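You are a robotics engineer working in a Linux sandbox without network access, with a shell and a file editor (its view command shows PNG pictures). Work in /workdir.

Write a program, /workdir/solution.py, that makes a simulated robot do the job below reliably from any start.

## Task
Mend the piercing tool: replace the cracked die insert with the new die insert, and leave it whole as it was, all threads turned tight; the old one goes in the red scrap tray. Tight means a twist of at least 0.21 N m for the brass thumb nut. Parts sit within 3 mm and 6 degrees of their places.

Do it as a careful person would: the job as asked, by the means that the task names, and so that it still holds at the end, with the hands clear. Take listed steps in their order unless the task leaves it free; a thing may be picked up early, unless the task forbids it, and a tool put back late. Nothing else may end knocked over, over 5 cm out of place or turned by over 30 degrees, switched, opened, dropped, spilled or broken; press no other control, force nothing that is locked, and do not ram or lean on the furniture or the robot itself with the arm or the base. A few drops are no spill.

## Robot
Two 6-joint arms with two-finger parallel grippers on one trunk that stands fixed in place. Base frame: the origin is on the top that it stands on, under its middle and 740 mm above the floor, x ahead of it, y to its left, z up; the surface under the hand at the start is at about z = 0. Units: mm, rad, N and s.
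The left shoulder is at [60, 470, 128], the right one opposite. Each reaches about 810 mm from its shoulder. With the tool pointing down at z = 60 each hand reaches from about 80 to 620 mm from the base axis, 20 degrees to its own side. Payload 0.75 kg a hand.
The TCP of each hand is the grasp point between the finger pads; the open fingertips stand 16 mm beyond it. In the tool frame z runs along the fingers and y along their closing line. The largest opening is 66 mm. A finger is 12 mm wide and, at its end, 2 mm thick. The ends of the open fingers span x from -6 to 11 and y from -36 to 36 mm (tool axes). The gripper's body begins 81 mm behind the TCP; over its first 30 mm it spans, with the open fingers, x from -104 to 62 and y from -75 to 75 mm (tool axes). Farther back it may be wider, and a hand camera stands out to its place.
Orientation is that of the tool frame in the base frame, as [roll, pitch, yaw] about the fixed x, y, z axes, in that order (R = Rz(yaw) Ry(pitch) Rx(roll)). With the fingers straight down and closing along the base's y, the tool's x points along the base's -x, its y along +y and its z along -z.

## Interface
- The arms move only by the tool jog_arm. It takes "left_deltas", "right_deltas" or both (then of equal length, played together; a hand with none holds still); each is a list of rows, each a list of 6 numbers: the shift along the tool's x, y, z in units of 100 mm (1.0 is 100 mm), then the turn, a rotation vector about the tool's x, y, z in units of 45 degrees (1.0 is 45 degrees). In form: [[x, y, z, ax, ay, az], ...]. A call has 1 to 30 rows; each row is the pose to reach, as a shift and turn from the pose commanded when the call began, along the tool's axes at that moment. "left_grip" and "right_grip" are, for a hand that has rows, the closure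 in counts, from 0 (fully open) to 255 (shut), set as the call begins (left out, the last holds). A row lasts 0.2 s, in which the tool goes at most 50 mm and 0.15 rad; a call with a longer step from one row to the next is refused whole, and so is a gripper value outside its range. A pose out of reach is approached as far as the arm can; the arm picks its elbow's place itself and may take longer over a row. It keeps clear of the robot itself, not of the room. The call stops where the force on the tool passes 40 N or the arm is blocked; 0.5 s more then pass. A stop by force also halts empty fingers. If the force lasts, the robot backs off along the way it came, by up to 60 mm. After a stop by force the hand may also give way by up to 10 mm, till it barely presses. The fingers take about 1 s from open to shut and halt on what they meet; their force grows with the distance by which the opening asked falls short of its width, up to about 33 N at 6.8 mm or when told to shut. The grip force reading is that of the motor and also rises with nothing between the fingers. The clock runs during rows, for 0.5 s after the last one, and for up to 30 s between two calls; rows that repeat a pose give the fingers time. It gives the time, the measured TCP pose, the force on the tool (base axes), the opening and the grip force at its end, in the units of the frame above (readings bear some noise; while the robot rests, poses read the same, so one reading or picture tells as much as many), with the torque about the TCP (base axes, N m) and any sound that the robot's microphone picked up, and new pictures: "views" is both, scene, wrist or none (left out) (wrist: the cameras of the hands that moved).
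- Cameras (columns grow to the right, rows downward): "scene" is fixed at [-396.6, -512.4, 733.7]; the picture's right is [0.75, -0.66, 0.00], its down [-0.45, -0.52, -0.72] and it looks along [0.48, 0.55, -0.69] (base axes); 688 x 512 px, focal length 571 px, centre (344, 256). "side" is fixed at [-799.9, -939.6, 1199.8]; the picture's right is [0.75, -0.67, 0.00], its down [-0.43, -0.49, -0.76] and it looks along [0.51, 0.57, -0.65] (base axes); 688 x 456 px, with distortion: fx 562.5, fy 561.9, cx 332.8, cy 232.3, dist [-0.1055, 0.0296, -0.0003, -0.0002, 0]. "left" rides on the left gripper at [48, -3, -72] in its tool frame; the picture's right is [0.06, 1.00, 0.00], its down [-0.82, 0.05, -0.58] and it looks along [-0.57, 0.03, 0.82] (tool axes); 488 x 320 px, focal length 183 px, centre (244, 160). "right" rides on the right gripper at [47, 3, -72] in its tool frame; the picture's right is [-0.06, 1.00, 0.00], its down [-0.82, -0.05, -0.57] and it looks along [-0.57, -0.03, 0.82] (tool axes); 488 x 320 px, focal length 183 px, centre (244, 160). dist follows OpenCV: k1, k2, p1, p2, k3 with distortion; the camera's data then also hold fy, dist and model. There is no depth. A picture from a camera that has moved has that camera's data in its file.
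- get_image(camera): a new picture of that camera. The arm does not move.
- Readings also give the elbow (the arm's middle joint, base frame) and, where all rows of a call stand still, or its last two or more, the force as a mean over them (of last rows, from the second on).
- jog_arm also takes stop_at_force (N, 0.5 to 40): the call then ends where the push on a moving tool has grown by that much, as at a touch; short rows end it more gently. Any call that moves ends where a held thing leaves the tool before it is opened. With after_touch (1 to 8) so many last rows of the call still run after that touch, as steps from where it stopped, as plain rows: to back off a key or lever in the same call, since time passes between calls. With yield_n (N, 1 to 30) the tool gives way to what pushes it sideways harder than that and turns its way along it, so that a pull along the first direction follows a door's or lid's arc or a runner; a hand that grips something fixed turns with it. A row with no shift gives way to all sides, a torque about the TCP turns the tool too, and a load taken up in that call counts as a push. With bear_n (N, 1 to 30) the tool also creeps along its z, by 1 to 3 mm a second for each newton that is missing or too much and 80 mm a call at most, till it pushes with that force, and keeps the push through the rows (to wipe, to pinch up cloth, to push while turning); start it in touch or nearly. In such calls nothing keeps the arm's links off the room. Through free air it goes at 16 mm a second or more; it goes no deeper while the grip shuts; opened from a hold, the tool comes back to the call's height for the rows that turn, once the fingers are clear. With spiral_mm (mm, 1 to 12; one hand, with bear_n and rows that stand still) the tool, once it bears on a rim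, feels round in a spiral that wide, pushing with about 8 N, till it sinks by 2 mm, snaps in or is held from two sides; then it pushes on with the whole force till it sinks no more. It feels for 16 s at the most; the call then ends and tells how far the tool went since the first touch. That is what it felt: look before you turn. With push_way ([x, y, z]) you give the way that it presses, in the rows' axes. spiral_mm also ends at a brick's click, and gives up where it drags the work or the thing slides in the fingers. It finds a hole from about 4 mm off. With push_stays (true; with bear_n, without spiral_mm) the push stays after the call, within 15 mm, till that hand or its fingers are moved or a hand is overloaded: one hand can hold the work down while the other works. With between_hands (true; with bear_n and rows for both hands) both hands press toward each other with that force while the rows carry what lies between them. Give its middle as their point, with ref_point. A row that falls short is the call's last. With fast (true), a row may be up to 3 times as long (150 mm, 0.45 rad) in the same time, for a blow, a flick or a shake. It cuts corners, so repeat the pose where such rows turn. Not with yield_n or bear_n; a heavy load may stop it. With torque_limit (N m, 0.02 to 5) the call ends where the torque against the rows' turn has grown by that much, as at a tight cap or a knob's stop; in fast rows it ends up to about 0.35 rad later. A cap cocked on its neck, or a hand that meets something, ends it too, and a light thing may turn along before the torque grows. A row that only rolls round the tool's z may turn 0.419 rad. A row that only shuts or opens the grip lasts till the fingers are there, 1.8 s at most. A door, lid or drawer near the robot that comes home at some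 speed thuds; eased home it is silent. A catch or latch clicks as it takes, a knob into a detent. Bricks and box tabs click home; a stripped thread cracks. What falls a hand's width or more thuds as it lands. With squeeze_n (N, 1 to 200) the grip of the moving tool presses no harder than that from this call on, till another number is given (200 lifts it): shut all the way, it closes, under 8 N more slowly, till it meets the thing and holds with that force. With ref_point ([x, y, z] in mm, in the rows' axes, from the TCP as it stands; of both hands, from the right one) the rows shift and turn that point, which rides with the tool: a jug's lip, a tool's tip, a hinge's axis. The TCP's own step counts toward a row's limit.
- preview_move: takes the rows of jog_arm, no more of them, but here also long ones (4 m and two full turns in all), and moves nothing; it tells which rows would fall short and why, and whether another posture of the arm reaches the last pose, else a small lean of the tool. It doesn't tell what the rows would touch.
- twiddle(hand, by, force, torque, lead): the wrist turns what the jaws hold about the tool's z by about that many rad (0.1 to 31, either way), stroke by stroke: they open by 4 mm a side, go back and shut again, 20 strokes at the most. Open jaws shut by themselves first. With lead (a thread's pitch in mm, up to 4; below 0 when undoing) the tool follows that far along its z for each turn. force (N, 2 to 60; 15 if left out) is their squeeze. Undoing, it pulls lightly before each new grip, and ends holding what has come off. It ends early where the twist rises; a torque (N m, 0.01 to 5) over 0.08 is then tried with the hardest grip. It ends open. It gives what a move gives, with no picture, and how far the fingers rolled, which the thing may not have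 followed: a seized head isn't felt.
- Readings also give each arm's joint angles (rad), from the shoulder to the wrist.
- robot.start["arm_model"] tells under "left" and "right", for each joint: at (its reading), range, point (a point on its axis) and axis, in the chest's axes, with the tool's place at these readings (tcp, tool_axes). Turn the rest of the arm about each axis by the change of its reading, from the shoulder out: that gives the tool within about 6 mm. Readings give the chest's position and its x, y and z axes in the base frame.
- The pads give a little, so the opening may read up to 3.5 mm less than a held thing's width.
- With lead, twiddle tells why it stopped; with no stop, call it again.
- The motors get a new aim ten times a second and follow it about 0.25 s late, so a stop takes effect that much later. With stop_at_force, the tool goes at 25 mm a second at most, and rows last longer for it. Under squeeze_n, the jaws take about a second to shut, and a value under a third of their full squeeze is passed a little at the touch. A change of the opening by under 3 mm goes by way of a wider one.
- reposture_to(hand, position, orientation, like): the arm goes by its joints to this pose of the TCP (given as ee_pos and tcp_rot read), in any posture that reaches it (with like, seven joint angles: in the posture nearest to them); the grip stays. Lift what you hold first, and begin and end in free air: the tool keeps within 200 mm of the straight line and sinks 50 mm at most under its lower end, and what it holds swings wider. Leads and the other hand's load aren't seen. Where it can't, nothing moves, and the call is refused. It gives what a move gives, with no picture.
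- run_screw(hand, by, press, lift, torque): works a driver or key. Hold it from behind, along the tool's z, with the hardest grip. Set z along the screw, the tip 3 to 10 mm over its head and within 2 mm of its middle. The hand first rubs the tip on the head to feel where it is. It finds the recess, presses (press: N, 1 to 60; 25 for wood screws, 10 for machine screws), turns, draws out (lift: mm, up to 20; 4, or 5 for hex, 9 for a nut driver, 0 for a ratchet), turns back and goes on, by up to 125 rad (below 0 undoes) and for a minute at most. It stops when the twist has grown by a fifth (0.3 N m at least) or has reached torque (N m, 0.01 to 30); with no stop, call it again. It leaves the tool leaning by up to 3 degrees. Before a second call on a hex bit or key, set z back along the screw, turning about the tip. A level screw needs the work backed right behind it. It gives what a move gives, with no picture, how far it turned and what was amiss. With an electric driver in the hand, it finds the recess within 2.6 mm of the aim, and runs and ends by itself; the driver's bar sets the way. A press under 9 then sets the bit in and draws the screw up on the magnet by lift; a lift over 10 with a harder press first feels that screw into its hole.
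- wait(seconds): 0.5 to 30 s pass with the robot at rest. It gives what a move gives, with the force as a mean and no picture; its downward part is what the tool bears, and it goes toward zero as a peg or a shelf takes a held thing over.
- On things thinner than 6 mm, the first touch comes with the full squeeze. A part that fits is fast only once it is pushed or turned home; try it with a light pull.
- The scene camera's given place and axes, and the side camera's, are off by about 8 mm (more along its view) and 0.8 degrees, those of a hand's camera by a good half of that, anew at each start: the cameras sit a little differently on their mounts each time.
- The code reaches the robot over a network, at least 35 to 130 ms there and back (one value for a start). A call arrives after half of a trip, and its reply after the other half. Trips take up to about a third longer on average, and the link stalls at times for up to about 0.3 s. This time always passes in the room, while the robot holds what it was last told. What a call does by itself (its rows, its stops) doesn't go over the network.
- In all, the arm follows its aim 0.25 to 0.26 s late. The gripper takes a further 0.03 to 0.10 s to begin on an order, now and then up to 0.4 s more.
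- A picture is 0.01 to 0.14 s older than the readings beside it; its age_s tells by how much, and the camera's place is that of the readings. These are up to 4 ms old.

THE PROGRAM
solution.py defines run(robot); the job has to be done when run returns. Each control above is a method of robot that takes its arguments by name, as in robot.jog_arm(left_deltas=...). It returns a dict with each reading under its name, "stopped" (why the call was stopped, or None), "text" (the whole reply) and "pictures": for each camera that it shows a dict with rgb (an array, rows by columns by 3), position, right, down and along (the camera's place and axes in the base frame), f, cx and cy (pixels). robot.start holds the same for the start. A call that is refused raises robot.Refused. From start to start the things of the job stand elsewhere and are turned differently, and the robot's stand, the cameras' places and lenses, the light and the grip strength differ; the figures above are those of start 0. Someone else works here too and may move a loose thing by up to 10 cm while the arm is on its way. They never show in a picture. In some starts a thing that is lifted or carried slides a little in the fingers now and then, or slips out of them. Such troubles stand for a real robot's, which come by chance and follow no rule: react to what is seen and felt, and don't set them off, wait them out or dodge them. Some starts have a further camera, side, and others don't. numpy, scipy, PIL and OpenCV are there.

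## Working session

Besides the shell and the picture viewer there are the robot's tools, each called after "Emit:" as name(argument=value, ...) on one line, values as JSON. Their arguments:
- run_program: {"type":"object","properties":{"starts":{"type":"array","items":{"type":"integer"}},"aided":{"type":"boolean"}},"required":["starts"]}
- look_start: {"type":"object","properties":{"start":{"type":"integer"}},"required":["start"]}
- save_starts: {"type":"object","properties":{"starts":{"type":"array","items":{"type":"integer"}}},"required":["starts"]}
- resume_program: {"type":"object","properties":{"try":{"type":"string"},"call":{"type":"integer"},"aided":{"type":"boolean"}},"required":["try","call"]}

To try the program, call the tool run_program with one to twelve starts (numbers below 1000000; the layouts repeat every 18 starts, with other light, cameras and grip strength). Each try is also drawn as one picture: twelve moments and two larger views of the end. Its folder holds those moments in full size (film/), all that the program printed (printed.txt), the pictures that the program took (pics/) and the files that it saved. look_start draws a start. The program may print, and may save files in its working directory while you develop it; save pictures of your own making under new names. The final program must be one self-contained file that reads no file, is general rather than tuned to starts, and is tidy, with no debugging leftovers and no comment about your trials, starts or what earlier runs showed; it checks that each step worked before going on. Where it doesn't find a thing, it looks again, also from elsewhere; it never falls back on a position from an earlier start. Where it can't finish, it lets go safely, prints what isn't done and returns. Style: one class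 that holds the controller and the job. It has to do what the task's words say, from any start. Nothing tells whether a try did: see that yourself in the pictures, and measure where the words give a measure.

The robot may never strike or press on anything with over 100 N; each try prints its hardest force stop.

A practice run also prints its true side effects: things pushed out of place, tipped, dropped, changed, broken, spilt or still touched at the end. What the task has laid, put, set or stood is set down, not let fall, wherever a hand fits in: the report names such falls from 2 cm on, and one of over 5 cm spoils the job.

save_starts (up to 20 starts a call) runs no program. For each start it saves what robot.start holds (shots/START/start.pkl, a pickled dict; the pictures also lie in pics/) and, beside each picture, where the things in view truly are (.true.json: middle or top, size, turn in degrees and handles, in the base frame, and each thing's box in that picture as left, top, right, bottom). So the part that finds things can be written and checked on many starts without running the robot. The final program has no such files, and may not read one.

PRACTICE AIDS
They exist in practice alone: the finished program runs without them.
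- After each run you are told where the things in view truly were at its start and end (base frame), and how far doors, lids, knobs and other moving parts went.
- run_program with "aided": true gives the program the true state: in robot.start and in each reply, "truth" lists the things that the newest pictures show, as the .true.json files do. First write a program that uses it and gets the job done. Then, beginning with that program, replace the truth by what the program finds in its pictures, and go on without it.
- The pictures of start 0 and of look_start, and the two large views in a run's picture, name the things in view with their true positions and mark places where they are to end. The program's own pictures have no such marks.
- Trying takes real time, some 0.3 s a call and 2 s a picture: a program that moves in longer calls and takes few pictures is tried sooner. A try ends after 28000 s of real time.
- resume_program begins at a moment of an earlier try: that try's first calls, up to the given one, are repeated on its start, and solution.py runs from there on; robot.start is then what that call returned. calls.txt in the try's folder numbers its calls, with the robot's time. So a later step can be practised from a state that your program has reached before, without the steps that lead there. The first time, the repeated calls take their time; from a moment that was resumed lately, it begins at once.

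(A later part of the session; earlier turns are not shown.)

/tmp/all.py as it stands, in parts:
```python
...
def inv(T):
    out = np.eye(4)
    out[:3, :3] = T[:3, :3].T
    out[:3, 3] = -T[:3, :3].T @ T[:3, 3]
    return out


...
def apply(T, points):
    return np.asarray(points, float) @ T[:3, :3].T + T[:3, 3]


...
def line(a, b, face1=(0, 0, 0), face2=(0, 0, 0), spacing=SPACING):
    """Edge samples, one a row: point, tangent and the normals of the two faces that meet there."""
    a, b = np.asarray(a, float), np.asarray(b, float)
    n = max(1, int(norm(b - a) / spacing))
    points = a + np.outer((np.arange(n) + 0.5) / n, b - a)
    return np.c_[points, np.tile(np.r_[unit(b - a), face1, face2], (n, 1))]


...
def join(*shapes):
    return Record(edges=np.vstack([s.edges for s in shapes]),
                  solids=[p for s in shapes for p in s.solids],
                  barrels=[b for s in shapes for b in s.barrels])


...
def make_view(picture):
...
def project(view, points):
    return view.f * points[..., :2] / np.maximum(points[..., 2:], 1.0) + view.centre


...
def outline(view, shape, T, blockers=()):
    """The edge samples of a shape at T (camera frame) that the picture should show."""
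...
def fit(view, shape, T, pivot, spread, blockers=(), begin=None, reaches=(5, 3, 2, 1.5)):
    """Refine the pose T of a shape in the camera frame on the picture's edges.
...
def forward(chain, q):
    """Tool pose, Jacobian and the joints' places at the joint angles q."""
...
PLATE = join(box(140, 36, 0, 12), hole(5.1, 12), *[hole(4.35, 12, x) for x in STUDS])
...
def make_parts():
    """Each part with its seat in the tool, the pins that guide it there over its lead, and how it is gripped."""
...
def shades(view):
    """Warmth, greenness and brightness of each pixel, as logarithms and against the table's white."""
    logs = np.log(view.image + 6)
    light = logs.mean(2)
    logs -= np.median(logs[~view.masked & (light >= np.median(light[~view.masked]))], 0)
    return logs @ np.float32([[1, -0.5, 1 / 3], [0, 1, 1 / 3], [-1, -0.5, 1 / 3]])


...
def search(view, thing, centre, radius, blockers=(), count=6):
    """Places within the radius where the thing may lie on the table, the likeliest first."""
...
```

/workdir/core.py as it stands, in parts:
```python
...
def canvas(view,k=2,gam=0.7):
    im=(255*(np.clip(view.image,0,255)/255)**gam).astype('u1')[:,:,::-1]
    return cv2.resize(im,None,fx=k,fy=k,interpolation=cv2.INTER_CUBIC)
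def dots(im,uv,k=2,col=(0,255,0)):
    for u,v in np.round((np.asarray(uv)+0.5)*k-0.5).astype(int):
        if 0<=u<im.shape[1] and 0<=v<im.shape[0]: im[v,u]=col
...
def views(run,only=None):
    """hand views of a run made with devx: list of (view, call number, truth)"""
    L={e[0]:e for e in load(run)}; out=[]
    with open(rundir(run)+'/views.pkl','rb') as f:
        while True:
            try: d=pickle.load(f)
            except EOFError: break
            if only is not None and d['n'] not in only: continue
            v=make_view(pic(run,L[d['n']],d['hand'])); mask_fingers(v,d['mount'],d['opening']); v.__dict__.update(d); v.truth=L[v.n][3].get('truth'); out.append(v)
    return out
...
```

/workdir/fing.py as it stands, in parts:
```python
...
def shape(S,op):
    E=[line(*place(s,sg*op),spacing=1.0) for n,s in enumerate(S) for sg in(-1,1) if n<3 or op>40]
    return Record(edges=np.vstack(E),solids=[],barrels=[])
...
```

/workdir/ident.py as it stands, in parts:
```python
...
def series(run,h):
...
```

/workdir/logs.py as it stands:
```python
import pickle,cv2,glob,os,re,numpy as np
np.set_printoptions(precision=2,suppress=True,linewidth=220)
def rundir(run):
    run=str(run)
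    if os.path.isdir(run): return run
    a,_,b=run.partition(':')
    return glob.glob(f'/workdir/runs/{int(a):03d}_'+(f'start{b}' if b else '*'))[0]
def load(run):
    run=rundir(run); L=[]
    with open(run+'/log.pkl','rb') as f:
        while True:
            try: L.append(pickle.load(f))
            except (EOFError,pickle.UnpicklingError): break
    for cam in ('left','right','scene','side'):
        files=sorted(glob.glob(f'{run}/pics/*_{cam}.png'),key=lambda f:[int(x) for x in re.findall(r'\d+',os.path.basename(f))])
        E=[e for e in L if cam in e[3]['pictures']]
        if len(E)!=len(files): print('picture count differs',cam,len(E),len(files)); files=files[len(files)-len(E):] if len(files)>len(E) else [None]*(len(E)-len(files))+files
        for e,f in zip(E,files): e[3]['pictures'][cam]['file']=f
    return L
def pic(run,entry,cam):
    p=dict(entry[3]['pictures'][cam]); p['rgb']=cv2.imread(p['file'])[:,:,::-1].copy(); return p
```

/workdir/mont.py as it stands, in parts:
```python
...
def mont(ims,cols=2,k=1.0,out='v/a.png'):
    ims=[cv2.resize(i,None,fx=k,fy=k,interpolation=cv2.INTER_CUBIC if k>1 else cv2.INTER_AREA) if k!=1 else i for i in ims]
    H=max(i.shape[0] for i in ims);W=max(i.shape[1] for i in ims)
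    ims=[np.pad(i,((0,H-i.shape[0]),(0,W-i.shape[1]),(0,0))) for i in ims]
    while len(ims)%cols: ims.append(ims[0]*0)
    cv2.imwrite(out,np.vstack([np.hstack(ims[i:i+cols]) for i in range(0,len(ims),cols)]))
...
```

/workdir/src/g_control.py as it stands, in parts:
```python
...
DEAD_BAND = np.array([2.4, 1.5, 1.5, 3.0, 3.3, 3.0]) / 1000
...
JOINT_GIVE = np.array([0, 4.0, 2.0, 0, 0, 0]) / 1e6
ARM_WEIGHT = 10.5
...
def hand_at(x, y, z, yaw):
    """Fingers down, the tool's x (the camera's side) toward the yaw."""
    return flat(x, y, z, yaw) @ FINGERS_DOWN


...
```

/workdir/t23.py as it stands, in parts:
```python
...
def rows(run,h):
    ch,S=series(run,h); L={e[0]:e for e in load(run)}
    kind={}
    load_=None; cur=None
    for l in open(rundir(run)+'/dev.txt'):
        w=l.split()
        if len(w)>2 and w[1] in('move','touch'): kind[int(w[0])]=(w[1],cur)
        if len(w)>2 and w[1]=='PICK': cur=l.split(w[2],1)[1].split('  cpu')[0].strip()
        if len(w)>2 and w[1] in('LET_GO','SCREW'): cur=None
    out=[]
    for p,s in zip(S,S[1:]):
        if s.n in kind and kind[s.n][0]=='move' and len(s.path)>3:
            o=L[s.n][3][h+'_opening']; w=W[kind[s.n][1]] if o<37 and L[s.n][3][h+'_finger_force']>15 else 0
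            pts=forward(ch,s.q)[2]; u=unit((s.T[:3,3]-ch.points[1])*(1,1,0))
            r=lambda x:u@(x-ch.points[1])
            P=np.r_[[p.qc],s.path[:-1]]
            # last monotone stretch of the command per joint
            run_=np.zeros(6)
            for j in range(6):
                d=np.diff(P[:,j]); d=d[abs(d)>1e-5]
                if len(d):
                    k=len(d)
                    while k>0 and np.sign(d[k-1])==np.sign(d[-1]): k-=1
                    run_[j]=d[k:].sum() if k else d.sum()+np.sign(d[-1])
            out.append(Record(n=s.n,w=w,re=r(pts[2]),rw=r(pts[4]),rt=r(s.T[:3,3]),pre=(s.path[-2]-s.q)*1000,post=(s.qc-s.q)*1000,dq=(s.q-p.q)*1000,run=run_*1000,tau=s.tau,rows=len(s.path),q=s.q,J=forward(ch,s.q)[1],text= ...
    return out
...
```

Emit:
run_program(starts=[36,52,37,40,45,49], aided=true)

```text
start 36: the program ran to its end; ended at 1337 s after 669 calls; force stops 0; side effects: none; picture: runs/019_start36/film.png
truly, at the start (base frame, mm): new die insert middle [9.0, -334.0, 9.0], turned -44.0 degrees; stripper plate middle [130.0, 0.0, 53.0], turned -90.0 degrees; piercing punch middle [130.0, 0.0, 68.0], turned -90.0 degrees; spacer bush middle [130.0, 55.0, 36.0], turned -90.0 degrees; spacer bush middle [130.0, -55.0, 36.0], turned -90.0 degrees; brass thumb nut middle [130.0, 55.0, 67.0], turned -90.0 degrees; brass thumb nut middle [130.0, -55.0, 67.0], turned -90.0 degrees; cracked die insert middle [130.0, 0.0, 34.0], turned -90.0 degrees; scrap tray top [130.0, 260.0, 4.0], turned -90.0 degrees; leaflet middle [428.0, 74.0, 133.0], turned -107.0 degrees; red scrap tray middle [130.0, 260.0, 15.0], turned -90.0 degrees
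truly, at the end (base frame, mm): new die insert middle [130.0, 0.0, 34.0], turned 90.0 degrees; stripper plate middle [130.0, -1.0, 53.0], turned -91.0 degrees; piercing punch middle [130.0, 0.0, 68.0], turned -90.0 degrees; spacer bush middle [130.0, 55.0, 36.0], turned -90.0 degrees; spacer bush middle [130.0, -55.0, 36.0], turned -91.0 degrees; brass thumb nut middle [130.0, 55.0, 67.0], turned 0.0 degrees; brass thumb nut middle [130.0, -55.0, 67.0], turned -18.0 degrees; cracked die insert middle [131.0, 237.0, 13.0], turned -90.0 degrees; scrap tray top [130.0, 259.0, 4.0], turned -90.0 degrees; red scrap tray middle [130.0, 259.0, 15.0], turned -90.0 degrees; leaflet middle [428.0, 74.0, 133.0], turned -107.0 degrees

start 52: the program ran to its end; ended at 881 s after 384 calls; force stops 0; side effects: none; picture: runs/019_start52/film.png
truly, at the start (base frame, mm): new die insert middle [426.0, 193.0, 9.0], turned -88.0 degrees; stripper plate middle [370.0, 0.0, 53.0], turned 90.0 degrees; piercing punch middle [370.0, 0.0, 68.0], turned 90.0 degrees; spacer bush middle [370.0, -55.0, 36.0], turned 90.0 degrees; spacer bush middle [370.0, 55.0, 36.0], turned 90.0 degrees; brass thumb nut middle [370.0, -55.0, 67.0], turned 90.0 degrees; brass thumb nut middle [370.0, 55.0, 67.0], turned 90.0 degrees; cracked die insert middle [370.0, 0.0, 34.0], turned 90.0 degrees; scrap tray top [370.0, -260.0, 4.0], turned 90.0 degrees; leaflet middle [184.0, -66.0, 133.0], turned 92.0 degrees; red scrap tray middle [370.0, -260.0, 15.0], turned 90.0 degrees
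truly, at the end (base frame, mm): new die insert middle [370.0, 0.0, 34.0], turned 90.0 degrees; stripper plate middle [521.0, 221.0, 6.0], turned 92.0 degrees; piercing punch middle [300.0, 201.0, 30.0], turned 90.0 degrees; spacer bush middle [370.0, -55.0, 36.0], turned 90.0 degrees; spacer bush middle [370.0, 55.0, 36.0], turned 90.0 degrees; brass thumb nut middle [462.0, -99.0, 8.0], turned 154.0 degrees; brass thumb nut middle [461.0, 100.0, 8.0], turned -180.0 degrees; cracked die insert middle [370.0, -239.0, 13.0], turned -135.0 degrees; scrap tray top [370.0, -260.0, 4.0], turned 90.0 degrees; red scrap tray middle [370.0, -260.0, 15.0], turned 90.0 degrees; leaflet middle [184.0, -66.0, 133.0], turned 92.0 degrees
Trying again: the hand doesn't get down to the cracked die insert.
Trying again: the hand doesn't get down to the new die insert.
Trying again: the stripper plate isn't where it was.
Stopped, because the stripper plate is nowhere to be seen. Not done: fit the stripper plate; fit the first thumb nut; tighten the first thumb nut; fit the second thumb nut; tighten the second thumb nut; fit the punch; draw the hands back.

start 37: the program ran to its end; ended at 517 s after 248 calls; force stops 0; side effects: none; picture: runs/019_start37/film.png
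truly, at the start (base frame, mm): new die insert middle [217.0, 155.0, 9.0], turned -34.0 degrees; stripper plate middle [120.0, 50.0, 53.0], turned 90.0 degrees; piercing punch middle [120.0, 50.0, 68.0], turned 90.0 degrees; spacer bush middle [120.0, -5.0, 36.0], turned 90.0 degrees; spacer bush middle [120.0, 105.0, 36.0], turned 90.0 degrees; brass thumb nut middle [120.0, -5.0, 67.0], turned 90.0 degrees; brass thumb nut middle [120.0, 105.0, 67.0], turned 90.0 degrees; cracked die insert middle [120.0, 50.0, 34.0], turned 90.0 degrees; scrap tray top [120.0, -210.0, 4.0], turned 90.0 degrees; red scrap tray middle [120.0, -210.0, 15.0], turned 90.0 degrees
truly, at the end (base frame, mm): new die insert middle [217.0, 155.0, 9.0], turned -34.0 degrees; stripper plate middle [120.0, 50.0, 53.0], turned 90.0 degrees; piercing punch middle [49.0, 250.0, 30.0], turned -90.0 degrees; spacer bush middle [120.0, -5.0, 36.0], turned 90.0 degrees; spacer bush middle [120.0, 105.0, 36.0], turned 90.0 degrees; brass thumb nut middle [120.0, -5.0, 74.0], turned 54.0 degrees; brass thumb nut middle [120.0, 105.0, 67.0], turned 90.0 degrees; cracked die insert middle [120.0, 50.0, 34.0], turned 90.0 degrees; scrap tray top [120.0, -210.0, 4.0], turned 90.0 degrees; red scrap tray middle [120.0, -210.0, 15.0], turned 90.0 degrees
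Trying again: the first thumb nut slipped out of the fingers.
Stopped, because the first thumb nut is nowhere to be seen. Not done: take off the first thumb nut; undo the second thumb nut; take off the second thumb nut; take the stripper plate off; put the cracked insert in the scrap tray; fit the new die insert; fit the stripper plate; fit the first thumb nut; tighten the first thumb nut; fit the second thumb nut; tighten the second thumb nut; fit the punch; draw the hands back.

start 40: the program ran to its end; ended at 984 s after 464 calls; force stops 0; side effects: none; picture: runs/019_start40/film.png
truly, at the start (base frame, mm): new die insert middle [116.0, -321.0, 9.0], turned -167.0 degrees; stripper plate middle [130.0, 0.0, 53.0], turned -90.0 degrees; piercing punch middle [130.0, 0.0, 68.0], turned -90.0 degrees; spacer bush middle [130.0, 55.0, 36.0], turned -90.0 degrees; spacer bush middle [130.0, -55.0, 36.0], turned -90.0 degrees; brass thumb nut middle [130.0, 55.0, 67.0], turned -90.0 degrees; brass thumb nut middle [130.0, -55.0, 67.0], turned -90.0 degrees; cracked die insert middle [130.0, 0.0, 34.0], turned -90.0 degrees; scrap tray top [130.0, 260.0, 4.0], turned -90.0 degrees; leaflet middle [424.0, -119.0, 133.0], turned -75.0 degrees; red scrap tray middle [130.0, 260.0, 15.0], turned -90.0 degrees
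truly, at the end (base frame, mm): new die insert middle [130.0, 0.0, 34.0], turned -90.0 degrees; stripper plate middle [234.0, -9.0, 6.0], turned -89.0 degrees; piercing punch middle [201.0, -200.0, 30.0], turned -89.0 degrees; spacer bush middle [130.0, 55.0, 36.0], turned -90.0 degrees; spacer bush middle [130.0, -55.0, 36.0], turned -90.0 degrees; brass thumb nut middle [84.0, 148.0, 8.0], turned 19.0 degrees; brass thumb nut middle [117.0, -147.0, 8.0], turned 22.0 degrees; cracked die insert middle [130.0, 239.0, 13.0], turned -90.0 degrees; scrap tray top [131.0, 257.0, 4.0], turned -90.0 degrees; leaflet middle [424.0, -119.0, 133.0], turned -75.0 degrees; red scrap tray middle [131.0, 257.0, 15.0], turned -90.0 degrees
Trying again: the stripper plate doesn't go into its place.
Trying again: the stripper plate isn't where it was.
Stopped, because the stripper plate is nowhere to be seen. Not done: fit the stripper plate; fit the first thumb nut; tighten the first thumb nut; fit the second thumb nut; tighten the second thumb nut; fit the punch; draw the hands back.

start 45: the program ran to its end; ended at 1199 s after 618 calls; force stops 0; side effects: none; picture: runs/019_start45/film.png
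truly, at the start (base frame, mm): new die insert middle [82.0, -107.0, 9.0], turned 96.0 degrees; stripper plate middle [180.0, -50.0, 53.0], turned -90.0 degrees; piercing punch middle [180.0, -50.0, 68.0], turned -90.0 degrees; spacer bush middle [180.0, 5.0, 36.0], turned -90.0 degrees; brass thumb nut middle [180.0, 5.0, 67.0], turned -90.0 degrees; brass thumb nut middle [180.0, -105.0, 67.0], turned -90.0 degrees; cracked die insert middle [180.0, -50.0, 34.0], turned -90.0 degrees; scrap tray top [180.0, 210.0, 4.0], turned -90.0 degrees; leaflet middle [426.0, -94.0, 133.0], turned -74.0 degrees; red scrap tray middle [180.0, 210.0, 15.0], turned -90.0 degrees
truly, at the end (base frame, mm): new die insert middle [180.0, -50.0, 34.0], turned 90.0 degrees; stripper plate middle [180.0, -50.0, 53.0], turned -90.0 degrees; piercing punch middle [179.0, -50.0, 68.0], turned -90.0 degrees; spacer bush middle [180.0, 5.0, 36.0], turned -90.0 degrees; brass thumb nut middle [180.0, 5.0, 67.0], turned 123.0 degrees; brass thumb nut middle [180.0, -105.0, 67.0], turned 140.0 degrees; cracked die insert middle [180.0, 228.0, 13.0], turned -45.0 degrees; scrap tray top [181.0, 209.0, 4.0], turned -90.0 degrees; red scrap tray middle [181.0, 209.0, 15.0], turned -90.0 degrees; leaflet middle [426.0, -94.0, 133.0], turned -74.0 degrees
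Trying again: the first thumb nut isn't where it was.

start 49: the program ran to its end; ended at 1374 s after 709 calls; force stops 0; side effects: none; picture: runs/019_start49/film.png
truly, at the start (base frame, mm): new die insert middle [109.0, -228.0, 9.0], turned 47.0 degrees; stripper plate middle [180.0, -50.0, 53.0], turned -90.0 degrees; piercing punch middle [180.0, -50.0, 68.0], turned -90.0 degrees; spacer bush middle [180.0, 5.0, 36.0], turned -90.0 degrees; spacer bush middle [180.0, -105.0, 36.0], turned -90.0 degrees; brass thumb nut middle [180.0, 5.0, 67.0], turned -90.0 degrees; brass thumb nut middle [180.0, -105.0, 67.0], turned -90.0 degrees; cracked die insert middle [180.0, -50.0, 34.0], turned -90.0 degrees; scrap tray top [180.0, 210.0, 4.0], turned -90.0 degrees; leaflet middle [433.0, 7.0, 133.0], turned -87.0 degrees; red scrap tray middle [180.0, 210.0, 15.0], turned -90.0 degrees
truly, at the end (base frame, mm): new die insert middle [180.0, -50.0, 34.0], turned 90.0 degrees; stripper plate middle [180.0, -50.0, 53.0], turned -90.0 degrees; piercing punch middle [180.0, -50.0, 68.0], turned -90.0 degrees; spacer bush middle [180.0, 5.0, 36.0], turned -90.0 degrees; spacer bush middle [180.0, -105.0, 36.0], turned -90.0 degrees; brass thumb nut middle [180.0, 5.0, 67.0], turned 125.0 degrees; brass thumb nut middle [180.0, -105.0, 67.0], turned -1.0 degrees; cracked die insert middle [181.0, 190.0, 13.0], turned -90.0 degrees; scrap tray top [180.0, 210.0, 4.0], turned -90.0 degrees; red scrap tray middle [180.0, 210.0, 15.0], turned -90.0 degrees; leaflet middle [433.0, 7.0, 133.0], turned -87.0 degrees
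Trying again: the second thumb nut isn't where it was.
```

```bash
cd /workdir
grep -n "BRING first" -A26 runs/019_start37/dev.txt | cut -c1-200 | head -24; grep -n "!!" -B9 runs/019_start52/dev.txt | cut -c1-200 | head -34
```

```text
211:185 BRING first thumb nut None cpu 36
212-185 PICK first thumb nut ('left', 30, 0) cpu 36
213-185 REST right cpu 36
214-185 TRAVEL left (-55.0 0.0 129.5 | 30.0) cpu 36
215-     186 move l 2 (-55.0 0.0 129.5 | 30.0) miss [-0.6 -0.2 -1.8  0.1 -0.3  0. ] Fz 1 o 66.0
216-     187 look l 0.88 235 [-0.5  0.5 -0.  -0.3 -0.2 -0.3]
217-       measure first thumb nut True 0.95 85 [0.4 0.1 1.1 0.  0.  0. ] (119.6 -2.8 67.1 | 90.8) TRUE [120.0, -5.0, 74.0] yaw 73.0 tilt 0
218-     188 move l 4 (-54.6 0.1 107.6 | 30.0) miss [ 0.5  0.4 -0.7  0.1 -0.2 -0. ] Fz -5 o 41.8
219-     189 look l 0.91 236 [-0.1  0.3 -0.3 -0.3 -0.1 -0.3]
220-       measure first thumb nut True 0.83 80 [-0.1  0.1 -0.3  0.   0.  -0. ] (119.5 -2.9 66.9 | 90.8) TRUE [120.0, -5.0, 74.0] yaw 73.0 tilt 0
221-     190 move l 4 (-54.7 0.3 89.4 | 30.0) miss [-0.2  0.3 -1.9  0.1 -0.4 -0.1] Fz -4 o 41.8
222-     191 move l 1 (-54.7 0.3 85.4 | 30.0) miss [-0.4  0.5  0.3  0.1  0.2  0.1] Fz -2 o 41.8
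223-     193 touch l 5 (-54.9 -0.3 93.6 | 30.1) miss [ 0.3  0.3 -7.4 -0.1 -0.1  0.1] Fz -24 o 29.0
224-     194 touch l 17 (-54.9 -0.3 93.6 | 30.1) miss [ 0.3  0.3 -7.3  0.3 -0.4  0.3] Fz -5 o 29.0
225-   # 195 ['stopped in row 9 (left hand): the held thing left the tool; the commanded pose is now the measured one']
226-!! 195 pick InterruptedError('the first thumb nut slipped out of the fingers')
227-195 RECOVER cpu 36
228-     197 move l 2 (-55.4 1.6 125.0 | 30.1) miss [-0.1 -0.2 -1.7 -0.1 -0.3  0. ] Fz 1 o 14.1
229:197 BRING first thumb nut None cpu 36
230-197 LOCATE first thumb nut cpu 36
231-   sightings first thumb nut []
232-   sightings first thumb nut ['0.83 (71.7 -69.5 0.0 | -0.0)']
233-199 VISIT first thumb nut  cpu 38
234-199 REST left cpu 38
327-     264 move l 16 (410.4 -5.3 190.0 | 77.8) miss [0.3 3.2 1.3 0.3 0.  0.3] Fz -1 o 65.9
328-264 TRAVEL right (0.0 0.0 90.0 | 180.0) cpu 41
329-     265 move r 18 (0.0 0.0 90.0 | 180.0) miss [-1.2 -1.2 -2.4  0.1  0.  -0.1] Fz 3 o 65.9
330-     266 look r 0.96 509 [ 0.3 -0.2 -0.3  0.1  0.3  0.3]
331-     267 move r 4 (0.0 0.0 67.0 | 180.0) miss [ 0.   0.4 -4.1  0.2  0.2 -0.2] Fz -6 o 49.9
332-     268 look r 0.93 469 [ 0.4  0.   0.2 -0.1  0.1  0.1]
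333-     269 move r 3 (0.0 0.0 49.0 | -180.0) miss [-1.9  1.2 -2.7  0.3  0.5 -0.1] Fz -6 o 49.9
334-     270 move r 1 (0.0 0.0 45.0 | 180.0) miss [ 1.5 -0.1 -0.6 -0.  -0.2 -0.1] Fz 0 o 49.9
335-     271 move r 1 (0.0 0.0 45.0 | 180.0) miss [ 0.5  0.3  5.3 -0.1 -0.3  0.2] Fz 1 o 49.9
336:!! 271 pick InterruptedError("the hand doesn't get down to the cracked die insert")
--
375-     298 move l 16 (195.3 -55.3 67.5 | 1.6) miss [-0.9  0.2 -2.3  0.3 -0.1  0.1] Fz -2 o 65.9
376-     299 look l 0.93 338 [ 0.8  1.2  0.8  0.3 -0.3  0. ]
377-       measure new die insert True 0.88 177 [-0.6 -1.3 -1.9 -0.   0.   0.2] (415.4 190.0 0.6 | 92.0) TRUE [426.0, 193.0, 9.0] yaw -88.0 tilt 0
378-     300 move l 4 (194.7 -56.7 42.6 | 1.7) miss [-0.6  1.6 -3.2  0.4 -0.1 -0.3] Fz 0 o 49.9
379-     301 look l 0.94 273 [ 1.2  1.7  1.4  0.3 -0.3 -0.1]
380-       measure new die insert True 0.90 185 [ 0.5  0.2  0.  -0.  -0.1  0.1] (415.2 190.5 0.6 | 92.0) TRUE [426.0, 193.0, 9.0] yaw -88.0 tilt 0
381-     302 move l 4 (195.1 -56.5 24.6 | 1.8) miss [-0.  -0.1 -1.   0.   0.1 -0.1] Fz -2 o 49.9
382-     303 move l 1 (195.1 -56.5 20.6 | 1.8) miss [-0.4  1.1 -1.3  0.2 -0.1 -0.1] Fz -1 o 49.9
383-     304 move l 1 (195.1 -56.5 20.6 | 1.8) miss [-1.2 -0.2  4.3 -0.4  0.4  0.1] Fz -1 o 49.9
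384:!! 304 pick InterruptedError("the hand doesn't get down to the new die insert")
--
423-     333 look l 0.97 266 [-0.4 -0.1 -0.1  0.1 -0.1  0.2]
424-       measure new die insert True 0.93 188 [ 0.3 -0.   0.5  0.   0.  -0. ] (359.8 -5.0 25.6 | -89.6) TRUE [370.0, 0.0, 34.0] yaw 90.0 tilt 0
425-333 BRING stripper plate piercing tool cpu 45
426-333 PICK stripper plate ('left', 0, 0) cpu 45
427-333 REST right cpu 45
428-333 TRAVEL left (148.2 -136.2 63.3 | 0.4) cpu 45
429-     334 move l 13 (148.2 -136.2 63.3 | 0.4) miss [ 0.9 -1.1  0.1  0.1  0.  -0.1] Fz -5 o 65.9
430-     335 look l 0.81 76 None
431-       measure stripper plate False 0.39 53 [ 17.  -16.4  -0.4  -0.    0.    1.2] (495.1 143.8 0.3 | 90.6) TRUE [521.0, 221.0, 6.0] yaw 92.0 tilt 0
432:!! 335 pick InterruptedError("the stripper plate isn't where it was")
--
510-374 TRAVEL right (-195.1 276.7 315.0 | 174.8) cpu 66
```

```bash
cd /workdir; python3 - <<'E'
import re,numpy as np
for s in (37,36,52,49):
    txt=open(f'runs/019_start{s}/dev.txt').read()
    for blk in txt.split('SCREW ')[1:]:
        blk=blk.split('BRING')[0]
        N=re.findall(r'nut (\S+) -> (\S+)  (\S+) \d+ TRUE \[.*?, (\S+), (\S+)\] yaw (\S+)',blk); a=float(re.search(r'roll (\S+)',blk)[1])
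        y=np.array([float(n[5]) for n in N]); d=(np.diff(y)*np.sign(a)+20)%360-20
        print(s,blk[:22].split('cpu')[0],'stroke %.0f'%(a*57.3),'turned',d.round().astype(int).tolist(),'sum %.2f'%(d.sum()/360),'rise',[n[1] for n in N[:2]+N[-4:]], re.findall(r'roll 0.03 .* twist (\S+)',blk))
E
```

```text
37 first thumb nut -1  stroke -120 turned [241, 241, 241, 240, 241, 242, 239, 241, 248, 238, 240, 243, 236, 241, 243, 240, 241, 241] sum 12.05 rise ['-0.03', '0.24', '6.32', '6.57', '7.09', '7.51'] []
36 first thumb nut -1  stroke -255 turned [105, 106, 107, 107, 105, 105, 105, 108, 105] sum 2.65 rise ['0.22', '1.37', '5.54', '6.34', '7.28', '7.77'] []
36 second thumb nut -1 cp stroke -255 turned [108, 104, 106, 114, 104, 108, 106, 105, 108] sum 2.67 rise ['0.19', '0.99', '5.40', '6.37', '7.21', '7.72'] []
36 first thumb nut 1  stroke 255 turned [107, 104, 105, 120, 105, 106, 105, 245, 252, 246] sum 4.15 rise ['6.98', '6.38', '0.95', '0.69', '0.38', '0.49'] ['0.09', '0.14', '0.28', '0.19', '0.29', '0.17', '0.30', '0.28', '0.41']
36 second thumb nut 1  stroke 255 turned [104, 106, 112, 105, 108, 105, 105, 256, 246, 251] sum 4.16 rise ['7.45', '6.51', '1.37', '0.86', '0.62', '0.20'] ['0.11', '0.26', '0.25', '0.32', '0.38', '0.32', '0.33', '0.28', '0.27', '0.18', '0.20', '0.13', '0.12', '0.17', '0.20', '0.11', '0.12', '0.07', '0.17', '0.09', '0.21', '0.28', '0.35', '0.38', '0.43']
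52 first thumb nut -1  stroke -255 turned [119, 300, 152, 178, 105, 117, 100, 106, 109] sum 3.57 rise ['-0.05', '0.81', '5.38', '6.25', '7.09', '7.69'] []
52 second thumb nut -1 cp stroke -255 turned [102, 109, 188, 103, 106, 113, 102, 150, 108] sum 3.00 rise ['0.24', '0.27', '4.27', '5.09', '6.32', '7.25'] []
49 first thumb nut -1  stroke -255 turned [105, 105, 109, 103, 106, 116, 105, 106, 106] sum 2.67 rise ['-0.20', '0.94', '5.52', '6.39', '7.27', '7.41'] []
49 second thumb nut -1 cp stroke -255 turned [114, 101, 108, 107, 105, 109, 104, 108, 112] sum 2.69 rise ['0.55', '1.26', '5.55', '6.43', '7.30', '7.81'] []
49 first thumb nut 1  stroke 255 turned [102, 105, 116, 104, 108, 105, 101, 108, 246] sum 3.04 rise ['8.42', '7.56', '3.04', '2.02', '1.16', '-0.44'] ['0.11', '0.28', '0.32', '0.35', '0.34', '0.30', '0.27', '0.34', '0.28', '0.25', '0.23', '0.23', '0.20', '0.13', '0.06', '-0.05', '-0.04', '-0.08', '-0.01', '0.08', '0.23', '0.34', '0.37', '0.50']
49 second thumb nut 1  stroke 255 turned [114, 104, 120, 103, 107, 106, 104, 108, 245] sum 3.09 rise ['7.93', '7.16', '2.80', '1.96', '0.74', '0.63'] ['0.06', '0.30', '0.34', '0.36', '0.34', '0.30', '0.27', '0.26', '0.26', '0.22', '0.08', '-0.03', '0.07', '0.06', '0.07', '0.03', '0.08', '0.17', '0.20', '0.34', '0.38', '0.48']
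```

```bash
cd /workdir; sed -i "s/cur=l.split(w\[2\],1)\[1\].split('  cpu')\[0\].strip()/cur=l.split('PICK ')[1].split(' (')[0]/" t23.py; cat > t28.py <<'E'
from t23 import *
for run in sys.argv[1:]:
  for h in('left','right'):
    R=rows(run,h); o=f'{run} {h[0]}'
    for j in(0,1,2,4):
        G=[x for x in R if abs(x.dq[j])>3 and np.sign(x.dq[j])==np.sign(x.run[j]) and 'out of' not in x.text]
        if len(G)<10: continue
        s=np.array([np.sign(x.dq[j]) for x in G]); lev=np.array([-x.J[2,j]*JOINT_GIVE[j] for x in G]); w=np.array([x.w for x in G])
        y=np.array([x.pre[j] for x in G])+1000*lev*(ARM_WEIGHT+w); b=1000*(DEAD_BAND[j]+lev*(ARM_WEIGHT+.3*w))*s
        dy,db=np.diff(y),np.diff(b); ok=np.ones(len(dy),bool)
        for _ in range(3): k=db[ok]@dy[ok]/(db[ok]@db[ok]); r=dy-k*db; ok=abs(r)<2.5*r[ok].std()
        rev=np.diff(s)!=0
        o+=' | j%d n%3d scale %.2f res rev %.1f same %.1f'%(j+1,len(G),k,r[rev].std(),r[~rev].std())
    print(o)
E
python3 t28.py 19:36 19:52 19:37 19:40 19:45 19:49
```

```text
19:36 l | j1 n 35 scale 0.36 res rev 4.3 same 2.3 | j2 n 81 scale 0.90 res rev 3.6 same 4.1 | j3 n102 scale 0.78 res rev 4.6 same 4.2 | j5 n 88 scale 0.76 res rev 4.9 same 3.6
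19:36 r | j1 n 34 scale 1.01 res rev 3.5 same 4.7 | j2 n 71 scale 0.90 res rev 4.8 same 3.7 | j3 n 81 scale 0.86 res rev 5.5 same 4.8 | j5 n 88 scale 0.87 res rev 6.1 same 4.2
19:52 l | j1 n 42 scale 0.52 res rev 3.3 same 1.9 | j2 n 72 scale 0.86 res rev 5.0 same 5.2 | j3 n 70 scale 0.64 res rev 9.5 same 7.9 | j5 n 68 scale 0.84 res rev 6.0 same 6.0
19:52 r | j1 n 29 scale 0.77 res rev 6.1 same 3.9 | j2 n 52 scale 0.80 res rev 5.8 same 6.8 | j3 n 50 scale 0.65 res rev 8.1 same 8.8 | j5 n 51 scale 0.63 res rev 5.2 same 5.7
19:37 l | j1 n 28 scale -0.51 res rev 6.3 same 3.5 | j2 n 44 scale 0.93 res rev 5.4 same 5.5 | j3 n 53 scale 0.79 res rev 3.7 same 4.8 | j5 n 52 scale 0.55 res rev 3.2 same 3.8
19:37 r | j1 n 19 scale 0.29 res rev 6.8 same 1.5 | j2 n 15 scale 0.83 res rev 3.6 same 5.0 | j3 n 14 scale 0.78 res rev 4.8 same 6.2 | j5 n 18 scale 0.39 res rev 4.9 same 3.4
19:40 l | j1 n 43 scale 0.46 res rev 2.5 same 3.6 | j2 n 70 scale 0.98 res rev 5.0 same 5.4 | j3 n 75 scale 0.83 res rev 4.7 same 4.4 | j5 n 80 scale 0.64 res rev 4.9 same 4.8
19:40 r | j1 n 38 scale 0.60 res rev 3.4 same 3.2 | j2 n 64 scale 0.82 res rev 5.0 same 5.8 | j3 n 58 scale 1.09 res rev 5.4 same 4.1 | j5 n 63 scale 1.00 res rev 6.0 same 3.4
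19:45 l | j1 n 26 scale 0.13 res rev 3.1 same 5.3 | j2 n 60 scale 0.89 res rev 4.3 same 5.1 | j3 n 57 scale 0.67 res rev 7.6 same 7.9 | j5 n 53 scale 0.60 res rev 5.0 same 5.4
19:45 r | j1 n 36 scale 0.76 res rev 3.8 same 2.6 | j2 n108 scale 0.87 res rev 2.6 same 3.6 | j3 n102 scale 0.84 res rev 5.0 same 4.1 | j5 n108 scale 0.68 res rev 3.6 same 3.7
19:49 l | j1 n 39 scale -0.16 res rev 5.0 same 6.0 | j2 n 81 scale 0.88 res rev 4.5 same 4.5 | j3 n 92 scale 0.78 res rev 6.7 same 7.5 | j5 n 91 scale 0.58 res rev 5.6 same 6.6
19:49 r | j1 n 48 scale 0.32 res rev 5.2 same 4.4 | j2 n 94 scale 0.88 res rev 5.6 same 4.5 | j3 n105 scale 0.69 res rev 5.5 same 6.1 | j5 n105 scale 0.66 res rev 4.5 same 5.1
```

```bash
cd /workdir; awk '/BRING stripper plate piercing/{f=1} f&&/MATE/{g=1} g{print; if(++n>42) exit}' runs/019_start40/dev.txt | cut -c1-170
```

```text
333 MATE left piercing tool  cpu 45
     334 move l 4 (-1.4 0.3 102.4 | 0.1) miss [ 0.1 -0.  -1.7 -0.  -0.2  0.1] Fz -9 o 35.8
     335 look l 1.00 116 [-0.3 -0.2  0.2  0.1 -0.2  0.1]
       held 0.79 153 [ 1.8  0.6 -2.9  0.   1.5  0.3] at [ 3.7  0.8 13.5] TRUE [129.0, -1.0, 89.0] yaw -90.0 tilt 1
     336 move l 3 (-3.1 0.8 93.6 | 0.4) miss [-0.2  0.3 -0.  -0.   0.  -0.3] Fz -5 o 35.8
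     337 look l 1.00 113 [-0.2 -0.2  0.1  0.   0.1  0.1]
       held 0.75 138 [ 2.2  0.5 -2.6  0.   1.3  0.2] at [ 6.   1.3 10.8] TRUE [128.0, -3.0, 82.0] yaw -90.0 tilt 3
     338 move l 4 (-5.2 1.3 88.7 | 0.6) miss [ 1.4  0.5  4.  -0.1  0.2  0. ] Fz -8 o 35.8
     339 move l 4 (-5.2 1.3 87.7 | 0.6) miss [-1.7 -0.1  3.6 -0.2  0.7 -0.1] Fz -1 o 35.8
     340 move l 3 (-5.2 1.3 87.0 | 0.6) miss [-1.8 -0.   4.2 -0.1  0.7 -0.2] Fz -1 o 35.8
     341 move l 4 (-5.2 1.3 86.4 | 0.6) miss [-1.8 -0.1  4.8 -0.1  0.7 -0.2] Fz 5 o 35.8
     342 move l 4 (-5.2 1.3 86.0 | 0.6) miss [-1.4 -0.2  5.3 -0.   0.6 -0.2] Fz -5 o 35.8
     343 touch l 7 (-5.3 1.4 80.2 | 0.4) miss [-1.2 -0.2 10.9 -0.2  0.9 -0. ] Fz 21 o 35.8
     344 touch l 17 (-5.3 1.4 80.2 | 0.4) miss [-2.4 -0.5 10.9 -0.5  1.6 -0.2] Fz 5 o 35.8
     345 look l 1.00 54 None
       held 0.75 134 [ 1.6 -0.2  1.6 -0.   4.3 -0.3] at [ 7.6  1.1 12. ] TRUE [129.0, -9.0, 79.0] yaw -90.0 tilt 1
     346 touch l 1 (-7.7 0.9 91.7 | 0.2) miss [ 0.1  0.2  0.3  0.1 -0.1  0. ] Fz -11 o 35.8
     347 move l 3 (-5.8 1.1 98.9 | 0.2) miss [ 1.6  1.1 -5.5  0.2 -0.6 -0.2] Fz -10 o 35.8
     348 look l 1.00 54 None
       held 0.76 132 [ 1.1  0.2 -1.1  0.   0.4  0.1] at [ 8.7  1.3 10.8] TRUE [128.0, -5.0, 81.0] yaw -90.0 tilt 1
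     349 move l 2 (-7.0 1.3 92.0 | 0.3) miss [ 1.7 -0.2 -0.3  0.  -0.3  0. ] Fz -5 o 35.8
     350 look l 1.00 54 None
       held 0.78 136 [-1.  -0.2  1.4 -0.   1.8 -0.1] at [ 7.7  1.2 11.9] TRUE [129.0, -6.0, 79.0] yaw -89.0 tilt 0
     351 move l 1 (-5.4 1.2 90.6 | 0.2) miss [-0.1 -0.9  1.9 -0.2  0.4 -0. ] Fz -8 o 35.8
     352 move l 2 (-5.4 1.2 89.6 | 0.2) miss [-1.6 -0.   2.1  0.   0.3  0.1] Fz 2 o 35.8
     353 move l 3 (-5.4 1.2 88.9 | 0.2) miss [-1.6 -0.   2.9 -0.   0.5  0.1] Fz 0 o 35.8
     354 move l 3 (-5.4 1.2 88.3 | 0.2) miss [-1.5  0.1  3.4 -0.2  0.5  0.2] Fz -3 o 35.8
     355 move l 3 (-5.4 1.2 87.9 | 0.2) miss [-1.5  0.2  3.8 -0.2  0.6  0.3] Fz 2 o 35.8
     356 touch l 7 (-5.5 1.6 82.2 | 0.5) miss [-2.1 -0.4  9.5 -0.2  0.9 -0. ] Fz 20 o 35.8
     357 touch l 17 (-5.5 1.6 82.2 | 0.5) miss [-0.9  0.2  9.5 -0.3  1.5 -0. ] Fz -3 o 35.8
     358 look l 1.00 54 None
       held 0.79 140 [-1.2 -0.3  2.  -0.1  3.8  0. ] at [ 6.6  0.9 13.4] TRUE [128.0, -8.0, 79.0] yaw -89.0 tilt 1
     359 touch l 1 (-6.3 1.8 93.1 | 0.4) miss [ 0.9  0.4  0.   0.1 -0.1 -0.3] Fz -8 o 35.8
     360 move l 3 (-1.9 0.9 100.6 | 0.2) miss [ 0.9  1.1 -4.2 -0.2 -0.6 -0.4] Fz -3 o 35.8
     361 look l 1.00 55 None
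       held 0.80 144 [-1.  -0.2  0.9  0.  -0.4 -0.1] at [ 5.6  0.8 14.3] TRUE [128.0, -3.0, 84.0] yaw -90.0 tilt 1
     362 move l 1 (-0.8 0.8 95.3 | 0.2) miss [ 0.1 -0.2  0.4  0.  -0.2  0. ] Fz -3 o 35.8
     363 look l 1.00 55 None
       held 0.79 142 [-0.4 -0.1  0.5 -0.  -0.1  0. ] at [ 5.1  0.6 14.9] TRUE [129.0, -3.0, 83.0] yaw -90.0 tilt 1
     364 move l 2 (-0.2 0.6 93.2 | 0.2) miss [ 1.3 -0.2 -1.5 -0.1 -0.1 -0.1] Fz -7 o 35.8
     365 move l 1 (-0.2 0.6 92.2 | 0.2) miss [ 0.8 -0.6 -0.4 -0.1 -0.2  0.1] Fz -6 o 35.8
     366 move l 1 (-0.2 0.6 91.5 | 0.2) miss [ 0.  -0.8  0.6 -0.1 -0.1 -0.2] Fz -5 o 35.8
     367 move l 1 (-0.2 0.6 90.9 | 0.2) miss [-0.7 -0.2  0.8  0.   0.2  0.1] Fz -6 o 35.8
```

```bash
cd /workdir; awk '/BRING stripper plate piercing/{f=1} f{print; if(/MATE/) exit}' runs/019_start40/dev.txt | grep "held\|measure" | cut -c1-170; python3 - <<'E'
from core import *
ims=[]
for v in views('19:40',[333,335]):
    im=canvas(v,2); dots(im,outline(v,PLATE,inv(v.mount)@inv(hand_at(0,0,18,0))).uv); dots(im,outline(v,PLATE,inv(v.T)@v.things['stripper plate'][0]).uv,col=(0,0,255)); ims.append(im[:520,240:740])
mont(ims,2)
E
```

```text
       measure stripper plate True 0.94 215 [-0.1 -1.1 -0.2  0.   0.1 -0. ] (237.3 146.3 0.1 | 89.3) TRUE [235.0, 148.0, 6.0] yaw -90.0 tilt 0
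       measure stripper plate True 0.95 223 [ 0.2 -0.2 -0.   0.   0.1  0.1] (237.5 146.5 0.1 | 89.4) TRUE [235.0, 148.0, 6.0] yaw -90.0 tilt 0
       held 0.99 203 [ 0.1 -0.1 -0.1  0.1  0.1 -0.1] at [ 1.3 -0.1 18. ] TRUE [236.0, 146.0, 47.0] yaw -90.0 tilt 0
       held 0.89 180 [ 0.3  0.3 -1.6  0.   1.3  0.2] at [ 1.8  0.2 16.4] TRUE [129.0, 0.0, 102.0] yaw -90.0 tilt 0
```

View /workdir/v/a.png

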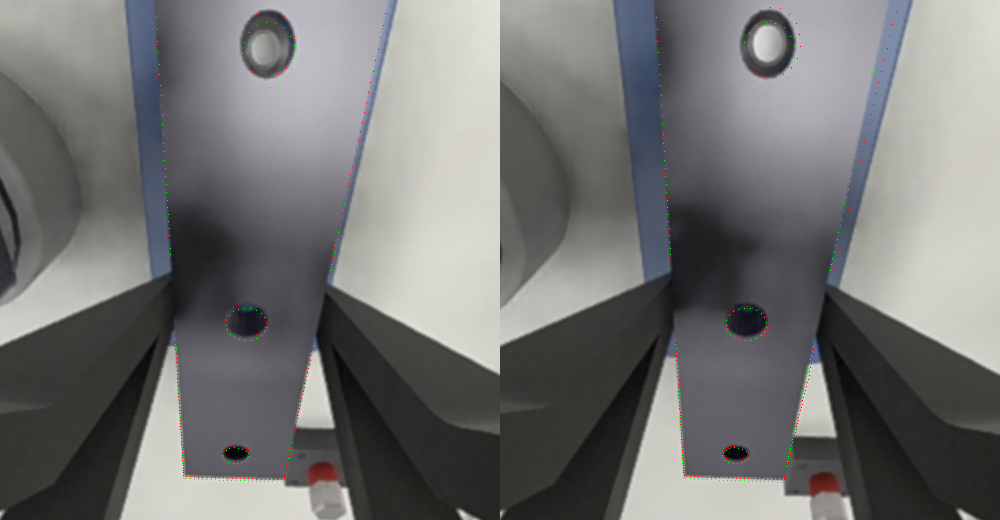

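```bash
cd /workdir; for s in 40 52; do awk '/LOCATE stripper/{f=1} f{print; if(++n>12) exit}' runs/019_start$s/dev.txt | cut -c1-120 | grep -v move; done; python3 - <<'E'
from core import *
import re
ims=[]
for s in(40,52):
    txt=open(f'runs/019_start{s}/dev.txt').read(); n=int(re.search(r'(\d+) LOCATE strip',txt)[1]); N=[int(x) for x in re.findall(r'(\d+) look',txt.split('LOCATE strip')[1])]
    L={e[0]:e for e in load(f'19:{s}')}
    v=make_view(pic(0,L[n+1],'scene')); ims.append(canvas(v,1,1)[60:380,100:588])
    ims.append(canvas(views(f'19:{s}',N[:1])[0],1,1))
mont(ims,2)
E
```

```text
427 LOCATE stripper plate cpu 49
   sightings stripper plate []
   sightings stripper plate []
429 REST left cpu 54
429 TRAVEL right (-114.2 -177.5 190.0 | 145.6) cpu 54
     431 look r 0.90 554 [ 0.6  1.   3.7 -0.3 -0.3  0.4]
   sightings stripper plate []
431 REST left cpu 55
431 TRAVEL right (-40.2 32.4 190.0 | 175.6) cpu 55
     433 look r 0.87 382 [-2.   0.6 -0.3 -0.2 -0.4  0.1]
   sightings stripper plate []
337 LOCATE stripper plate cpu 45
   sightings stripper plate []
   sightings stripper plate []
339 REST right cpu 49
339 TRAVEL left (292.8 -91.4 190.0 | 64.8) cpu 49
     341 look l 0.91 289 [ 0.2  2.6  2.9  0.5 -0.2 -0. ]
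   sightings stripper plate []
341 REST right cpu 50
341 TRAVEL left (122.9 52.4 190.0 | 34.8) cpu 50
     343 look l 0.96 357 [-0.5  0.5  0.5 -0.2 -0.1  0.2]
   sightings stripper plate []
```

View /workdir/v/a.png

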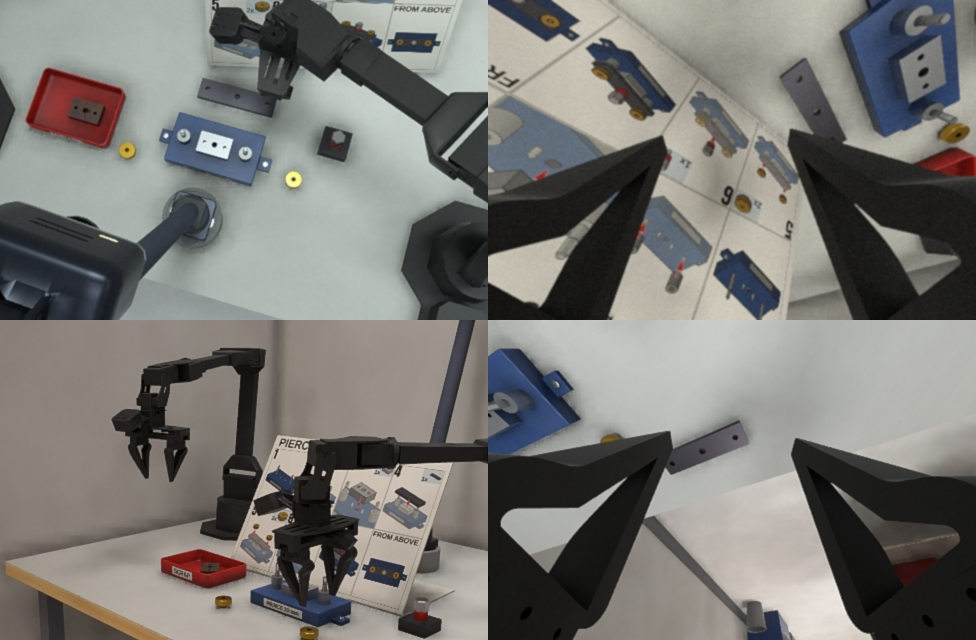

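```bash
cd /workdir; cat > t29.py <<'E'
from core import *
import collections
punch,nuts,plate,old,new=make_parts(); P={p.name:p for p in (punch,*nuts,plate,old,new)}
D=collections.defaultdict(list)
for s in (36,52,40,45,49):
    for v in views(f'19:{s}')[::2]:
        tones=shades(v)
        for name,p in P.items():
            T,seated=v.things[name]
            if T is None or seated or (T[2,3]>6 and p is not punch): continue
            X=apply(inv(v.T)@T,p.shape.edges[::3,:3])
            if X[:,2].min()<30: continue
            mask=np.zeros(v.masked.shape,np.uint8); cv2.fillConvexPoly(mask,cv2.convexHull(np.round(np.clip(project(v,X),-2000,2000)).astype(np.int32)),1)
            ins=(cv2.erode(mask,None,iterations=2)>0)&~v.masked
            if ins.sum()>150 and fit(v,p.shape,inv(v.T)@T,inv(v.T)@T,[1,1,1,.01,.01,.01],reaches=(2,1.5)).score>.7: D[name.split()[-1] if 'nut' in name else name].append(np.median(tones[ins],0))
for k,d in D.items(): print(k,len(d),np.percentile(d,[0,10,50,90,100],axis=0).T.round(2).tolist())
E
python3 t29.py; for s in 36 52 40 45 49; do python3 - $s <<'E'
import re,sys
txt=open(f'/workdir/runs/019_start{sys.argv[1]}/dev.txt').read(); o=sys.argv[1]
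for b in txt.split('BRING ')[1:]:
    if 'MATE' in b:
        m=b.split('MATE')[1].split('LET_GO')[0]; seq=''.join({'move':'m','touch':'t','look':'L'}[w]+('w' if n in('17','18','19','20') else '') for w,n in re.findall(r'\d+ (move|touch|look) . (\d+)',m))
        o+='\n   '+b[:10]+' '+seq[:150]
print(o)
E
done
```

```text
new die insert 38 [[-0.12, -0.11, -0.06, -0.01, -0.0], [-0.03, -0.03, -0.02, -0.02, -0.01], [-0.94, -0.52, -0.33, 0.01, 0.28]]
punch 93 [[-0.03, 0.01, 0.02, 0.04, 0.31], [-0.18, -0.04, -0.03, -0.03, -0.02], [-1.49, -1.26, -0.52, -0.44, -0.29]]
nut 44 [[0.62, 1.03, 1.13, 1.27, 1.44], [0.13, 0.29, 0.31, 0.38, 0.44], [-1.32, -1.04, -0.82, -0.55, -0.26]]
stripper plate 22 [[-0.14, -0.13, -0.06, -0.02, -0.01], [-0.08, -0.07, -0.07, -0.05, -0.03], [-1.2, -1.08, -0.88, -0.68, -0.39]]
cracked die insert 29 [[0.22, 0.28, 0.44, 1.16, 1.42], [-0.48, -0.41, -0.14, -0.08, -0.06], [-2.04, -1.86, -1.12, -0.87, -0.66]]
36
   punch punc mLmLmmmtttt
   new die in mLmLmmmmmtLt
   stripper p mLmLmmmmmttwLtmLmLmmmmtLttttt
   first thum mLmLmmmmmtt
   second thu mLmLmmtttw
   punch pier mLmLmmmmmtttt
52
   punch punc mLmLmmmmtttt
   new die in mLmLmttwLt
40
   punch punc mLmLmmtttt
   new die in mLmLmmtLt
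   stripper p mLmLmmmmmttwLtmLmLmmmmmttwLtmLmLmmmmmttwLtmLmLmmmmmttwLtmLmLmmmttwLtmLmLmmmmmtLttttwtmmLmtt
45
   punch punc mLmLmmmtttt
   new die in mLmLmtLt
   stripper p mLmLmtLttttt
   first thum mLmLmmmmtttw
   second thu mLmLmmmmmttwtmLmLmtt
   punch pier mLmLmmmmmtttt
49
   punch punc mLmLmmmmmtttt
   new die in mLmLmmmmmtLt
   stripper p mLmLmmmmmttwLtmLmLmttwLtmLmLmmmmmttwLtmLmLmmmmmttwLtmLmLmmmmttwLttttwtt
   first thum mLmLmmmmmtt
   second thu mLmLmmmtt
   punch pier mLmLmmmmmtttt
```

```bash
cd /workdir; cat > t30.py <<'E'
from ident import *
import re,sys
rowsj=[[] for j in range(6)]
for run in sys.argv[1:]:
    txt=open(rundir(run)+'/dev.txt').read()
    tool=None
    with open(rundir(run)+'/views.pkl','rb') as f:
        for _ in range(12): tool=pickle.load(f)['tool']
    for h in('left','right'):
        ch,S=series(run,h); idx={s.n:i for i,s in enumerate(S)}
        for n,hh,cnt,miss in re.findall(r'(\d+) move (.) (\d+) \(.*?\) miss \[(.*?)\]',txt):
            if hh!=h[0] or int(cnt)>2: continue
            s,p=S[idx[int(n)]],S[idx[int(n)]-1]; m=np.array(miss.split(),float)/[1,1,1,57.3,57.3,57.3]
            m=np.r_[tool[:3,:3]@m[:3],tool[:3,:3]@m[3:]]; e=np.linalg.solve(forward(ch,s.q)[1],m)
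            for j in range(6): rowsj[j].append(((s.q-e-p.q)[j]*1000,(s.q-p.q)[j]*1000,(p.q-S[idx[int(n)]-2].q)[j]*1000))
ims=[]
for j,D in enumerate(rowsj):
    im=np.full((300,300,3),255,'u1'); k=[30,10,10,10,10,6][j]
    for a,b in(((0,150),(300,150)),((150,0),(150,300)),((0,300),(300,0))): cv2.line(im,a,b,(190,190,190))
    for want,got,before in D: cv2.circle(im,(int(150+k*want),int(150-k*got)),1,(0,0,255) if before*want>0 else (255,0,0),-1)
    D=np.array(D); cv2.putText(im,'j%d +-%.0f want %.1f left %.1f'%(j+1,150/k,1.48*np.median(abs(D[:,0])),1.48*np.median(abs(D[:,0]-D[:,1]))),(0,12),0,.4,(0,0,0)); im[-1]=im[:,-1]=0; ims.append(im)
mont(ims,3)
E
python3 t30.py 19:36 19:45 19:49
```

```text
(no output)
```

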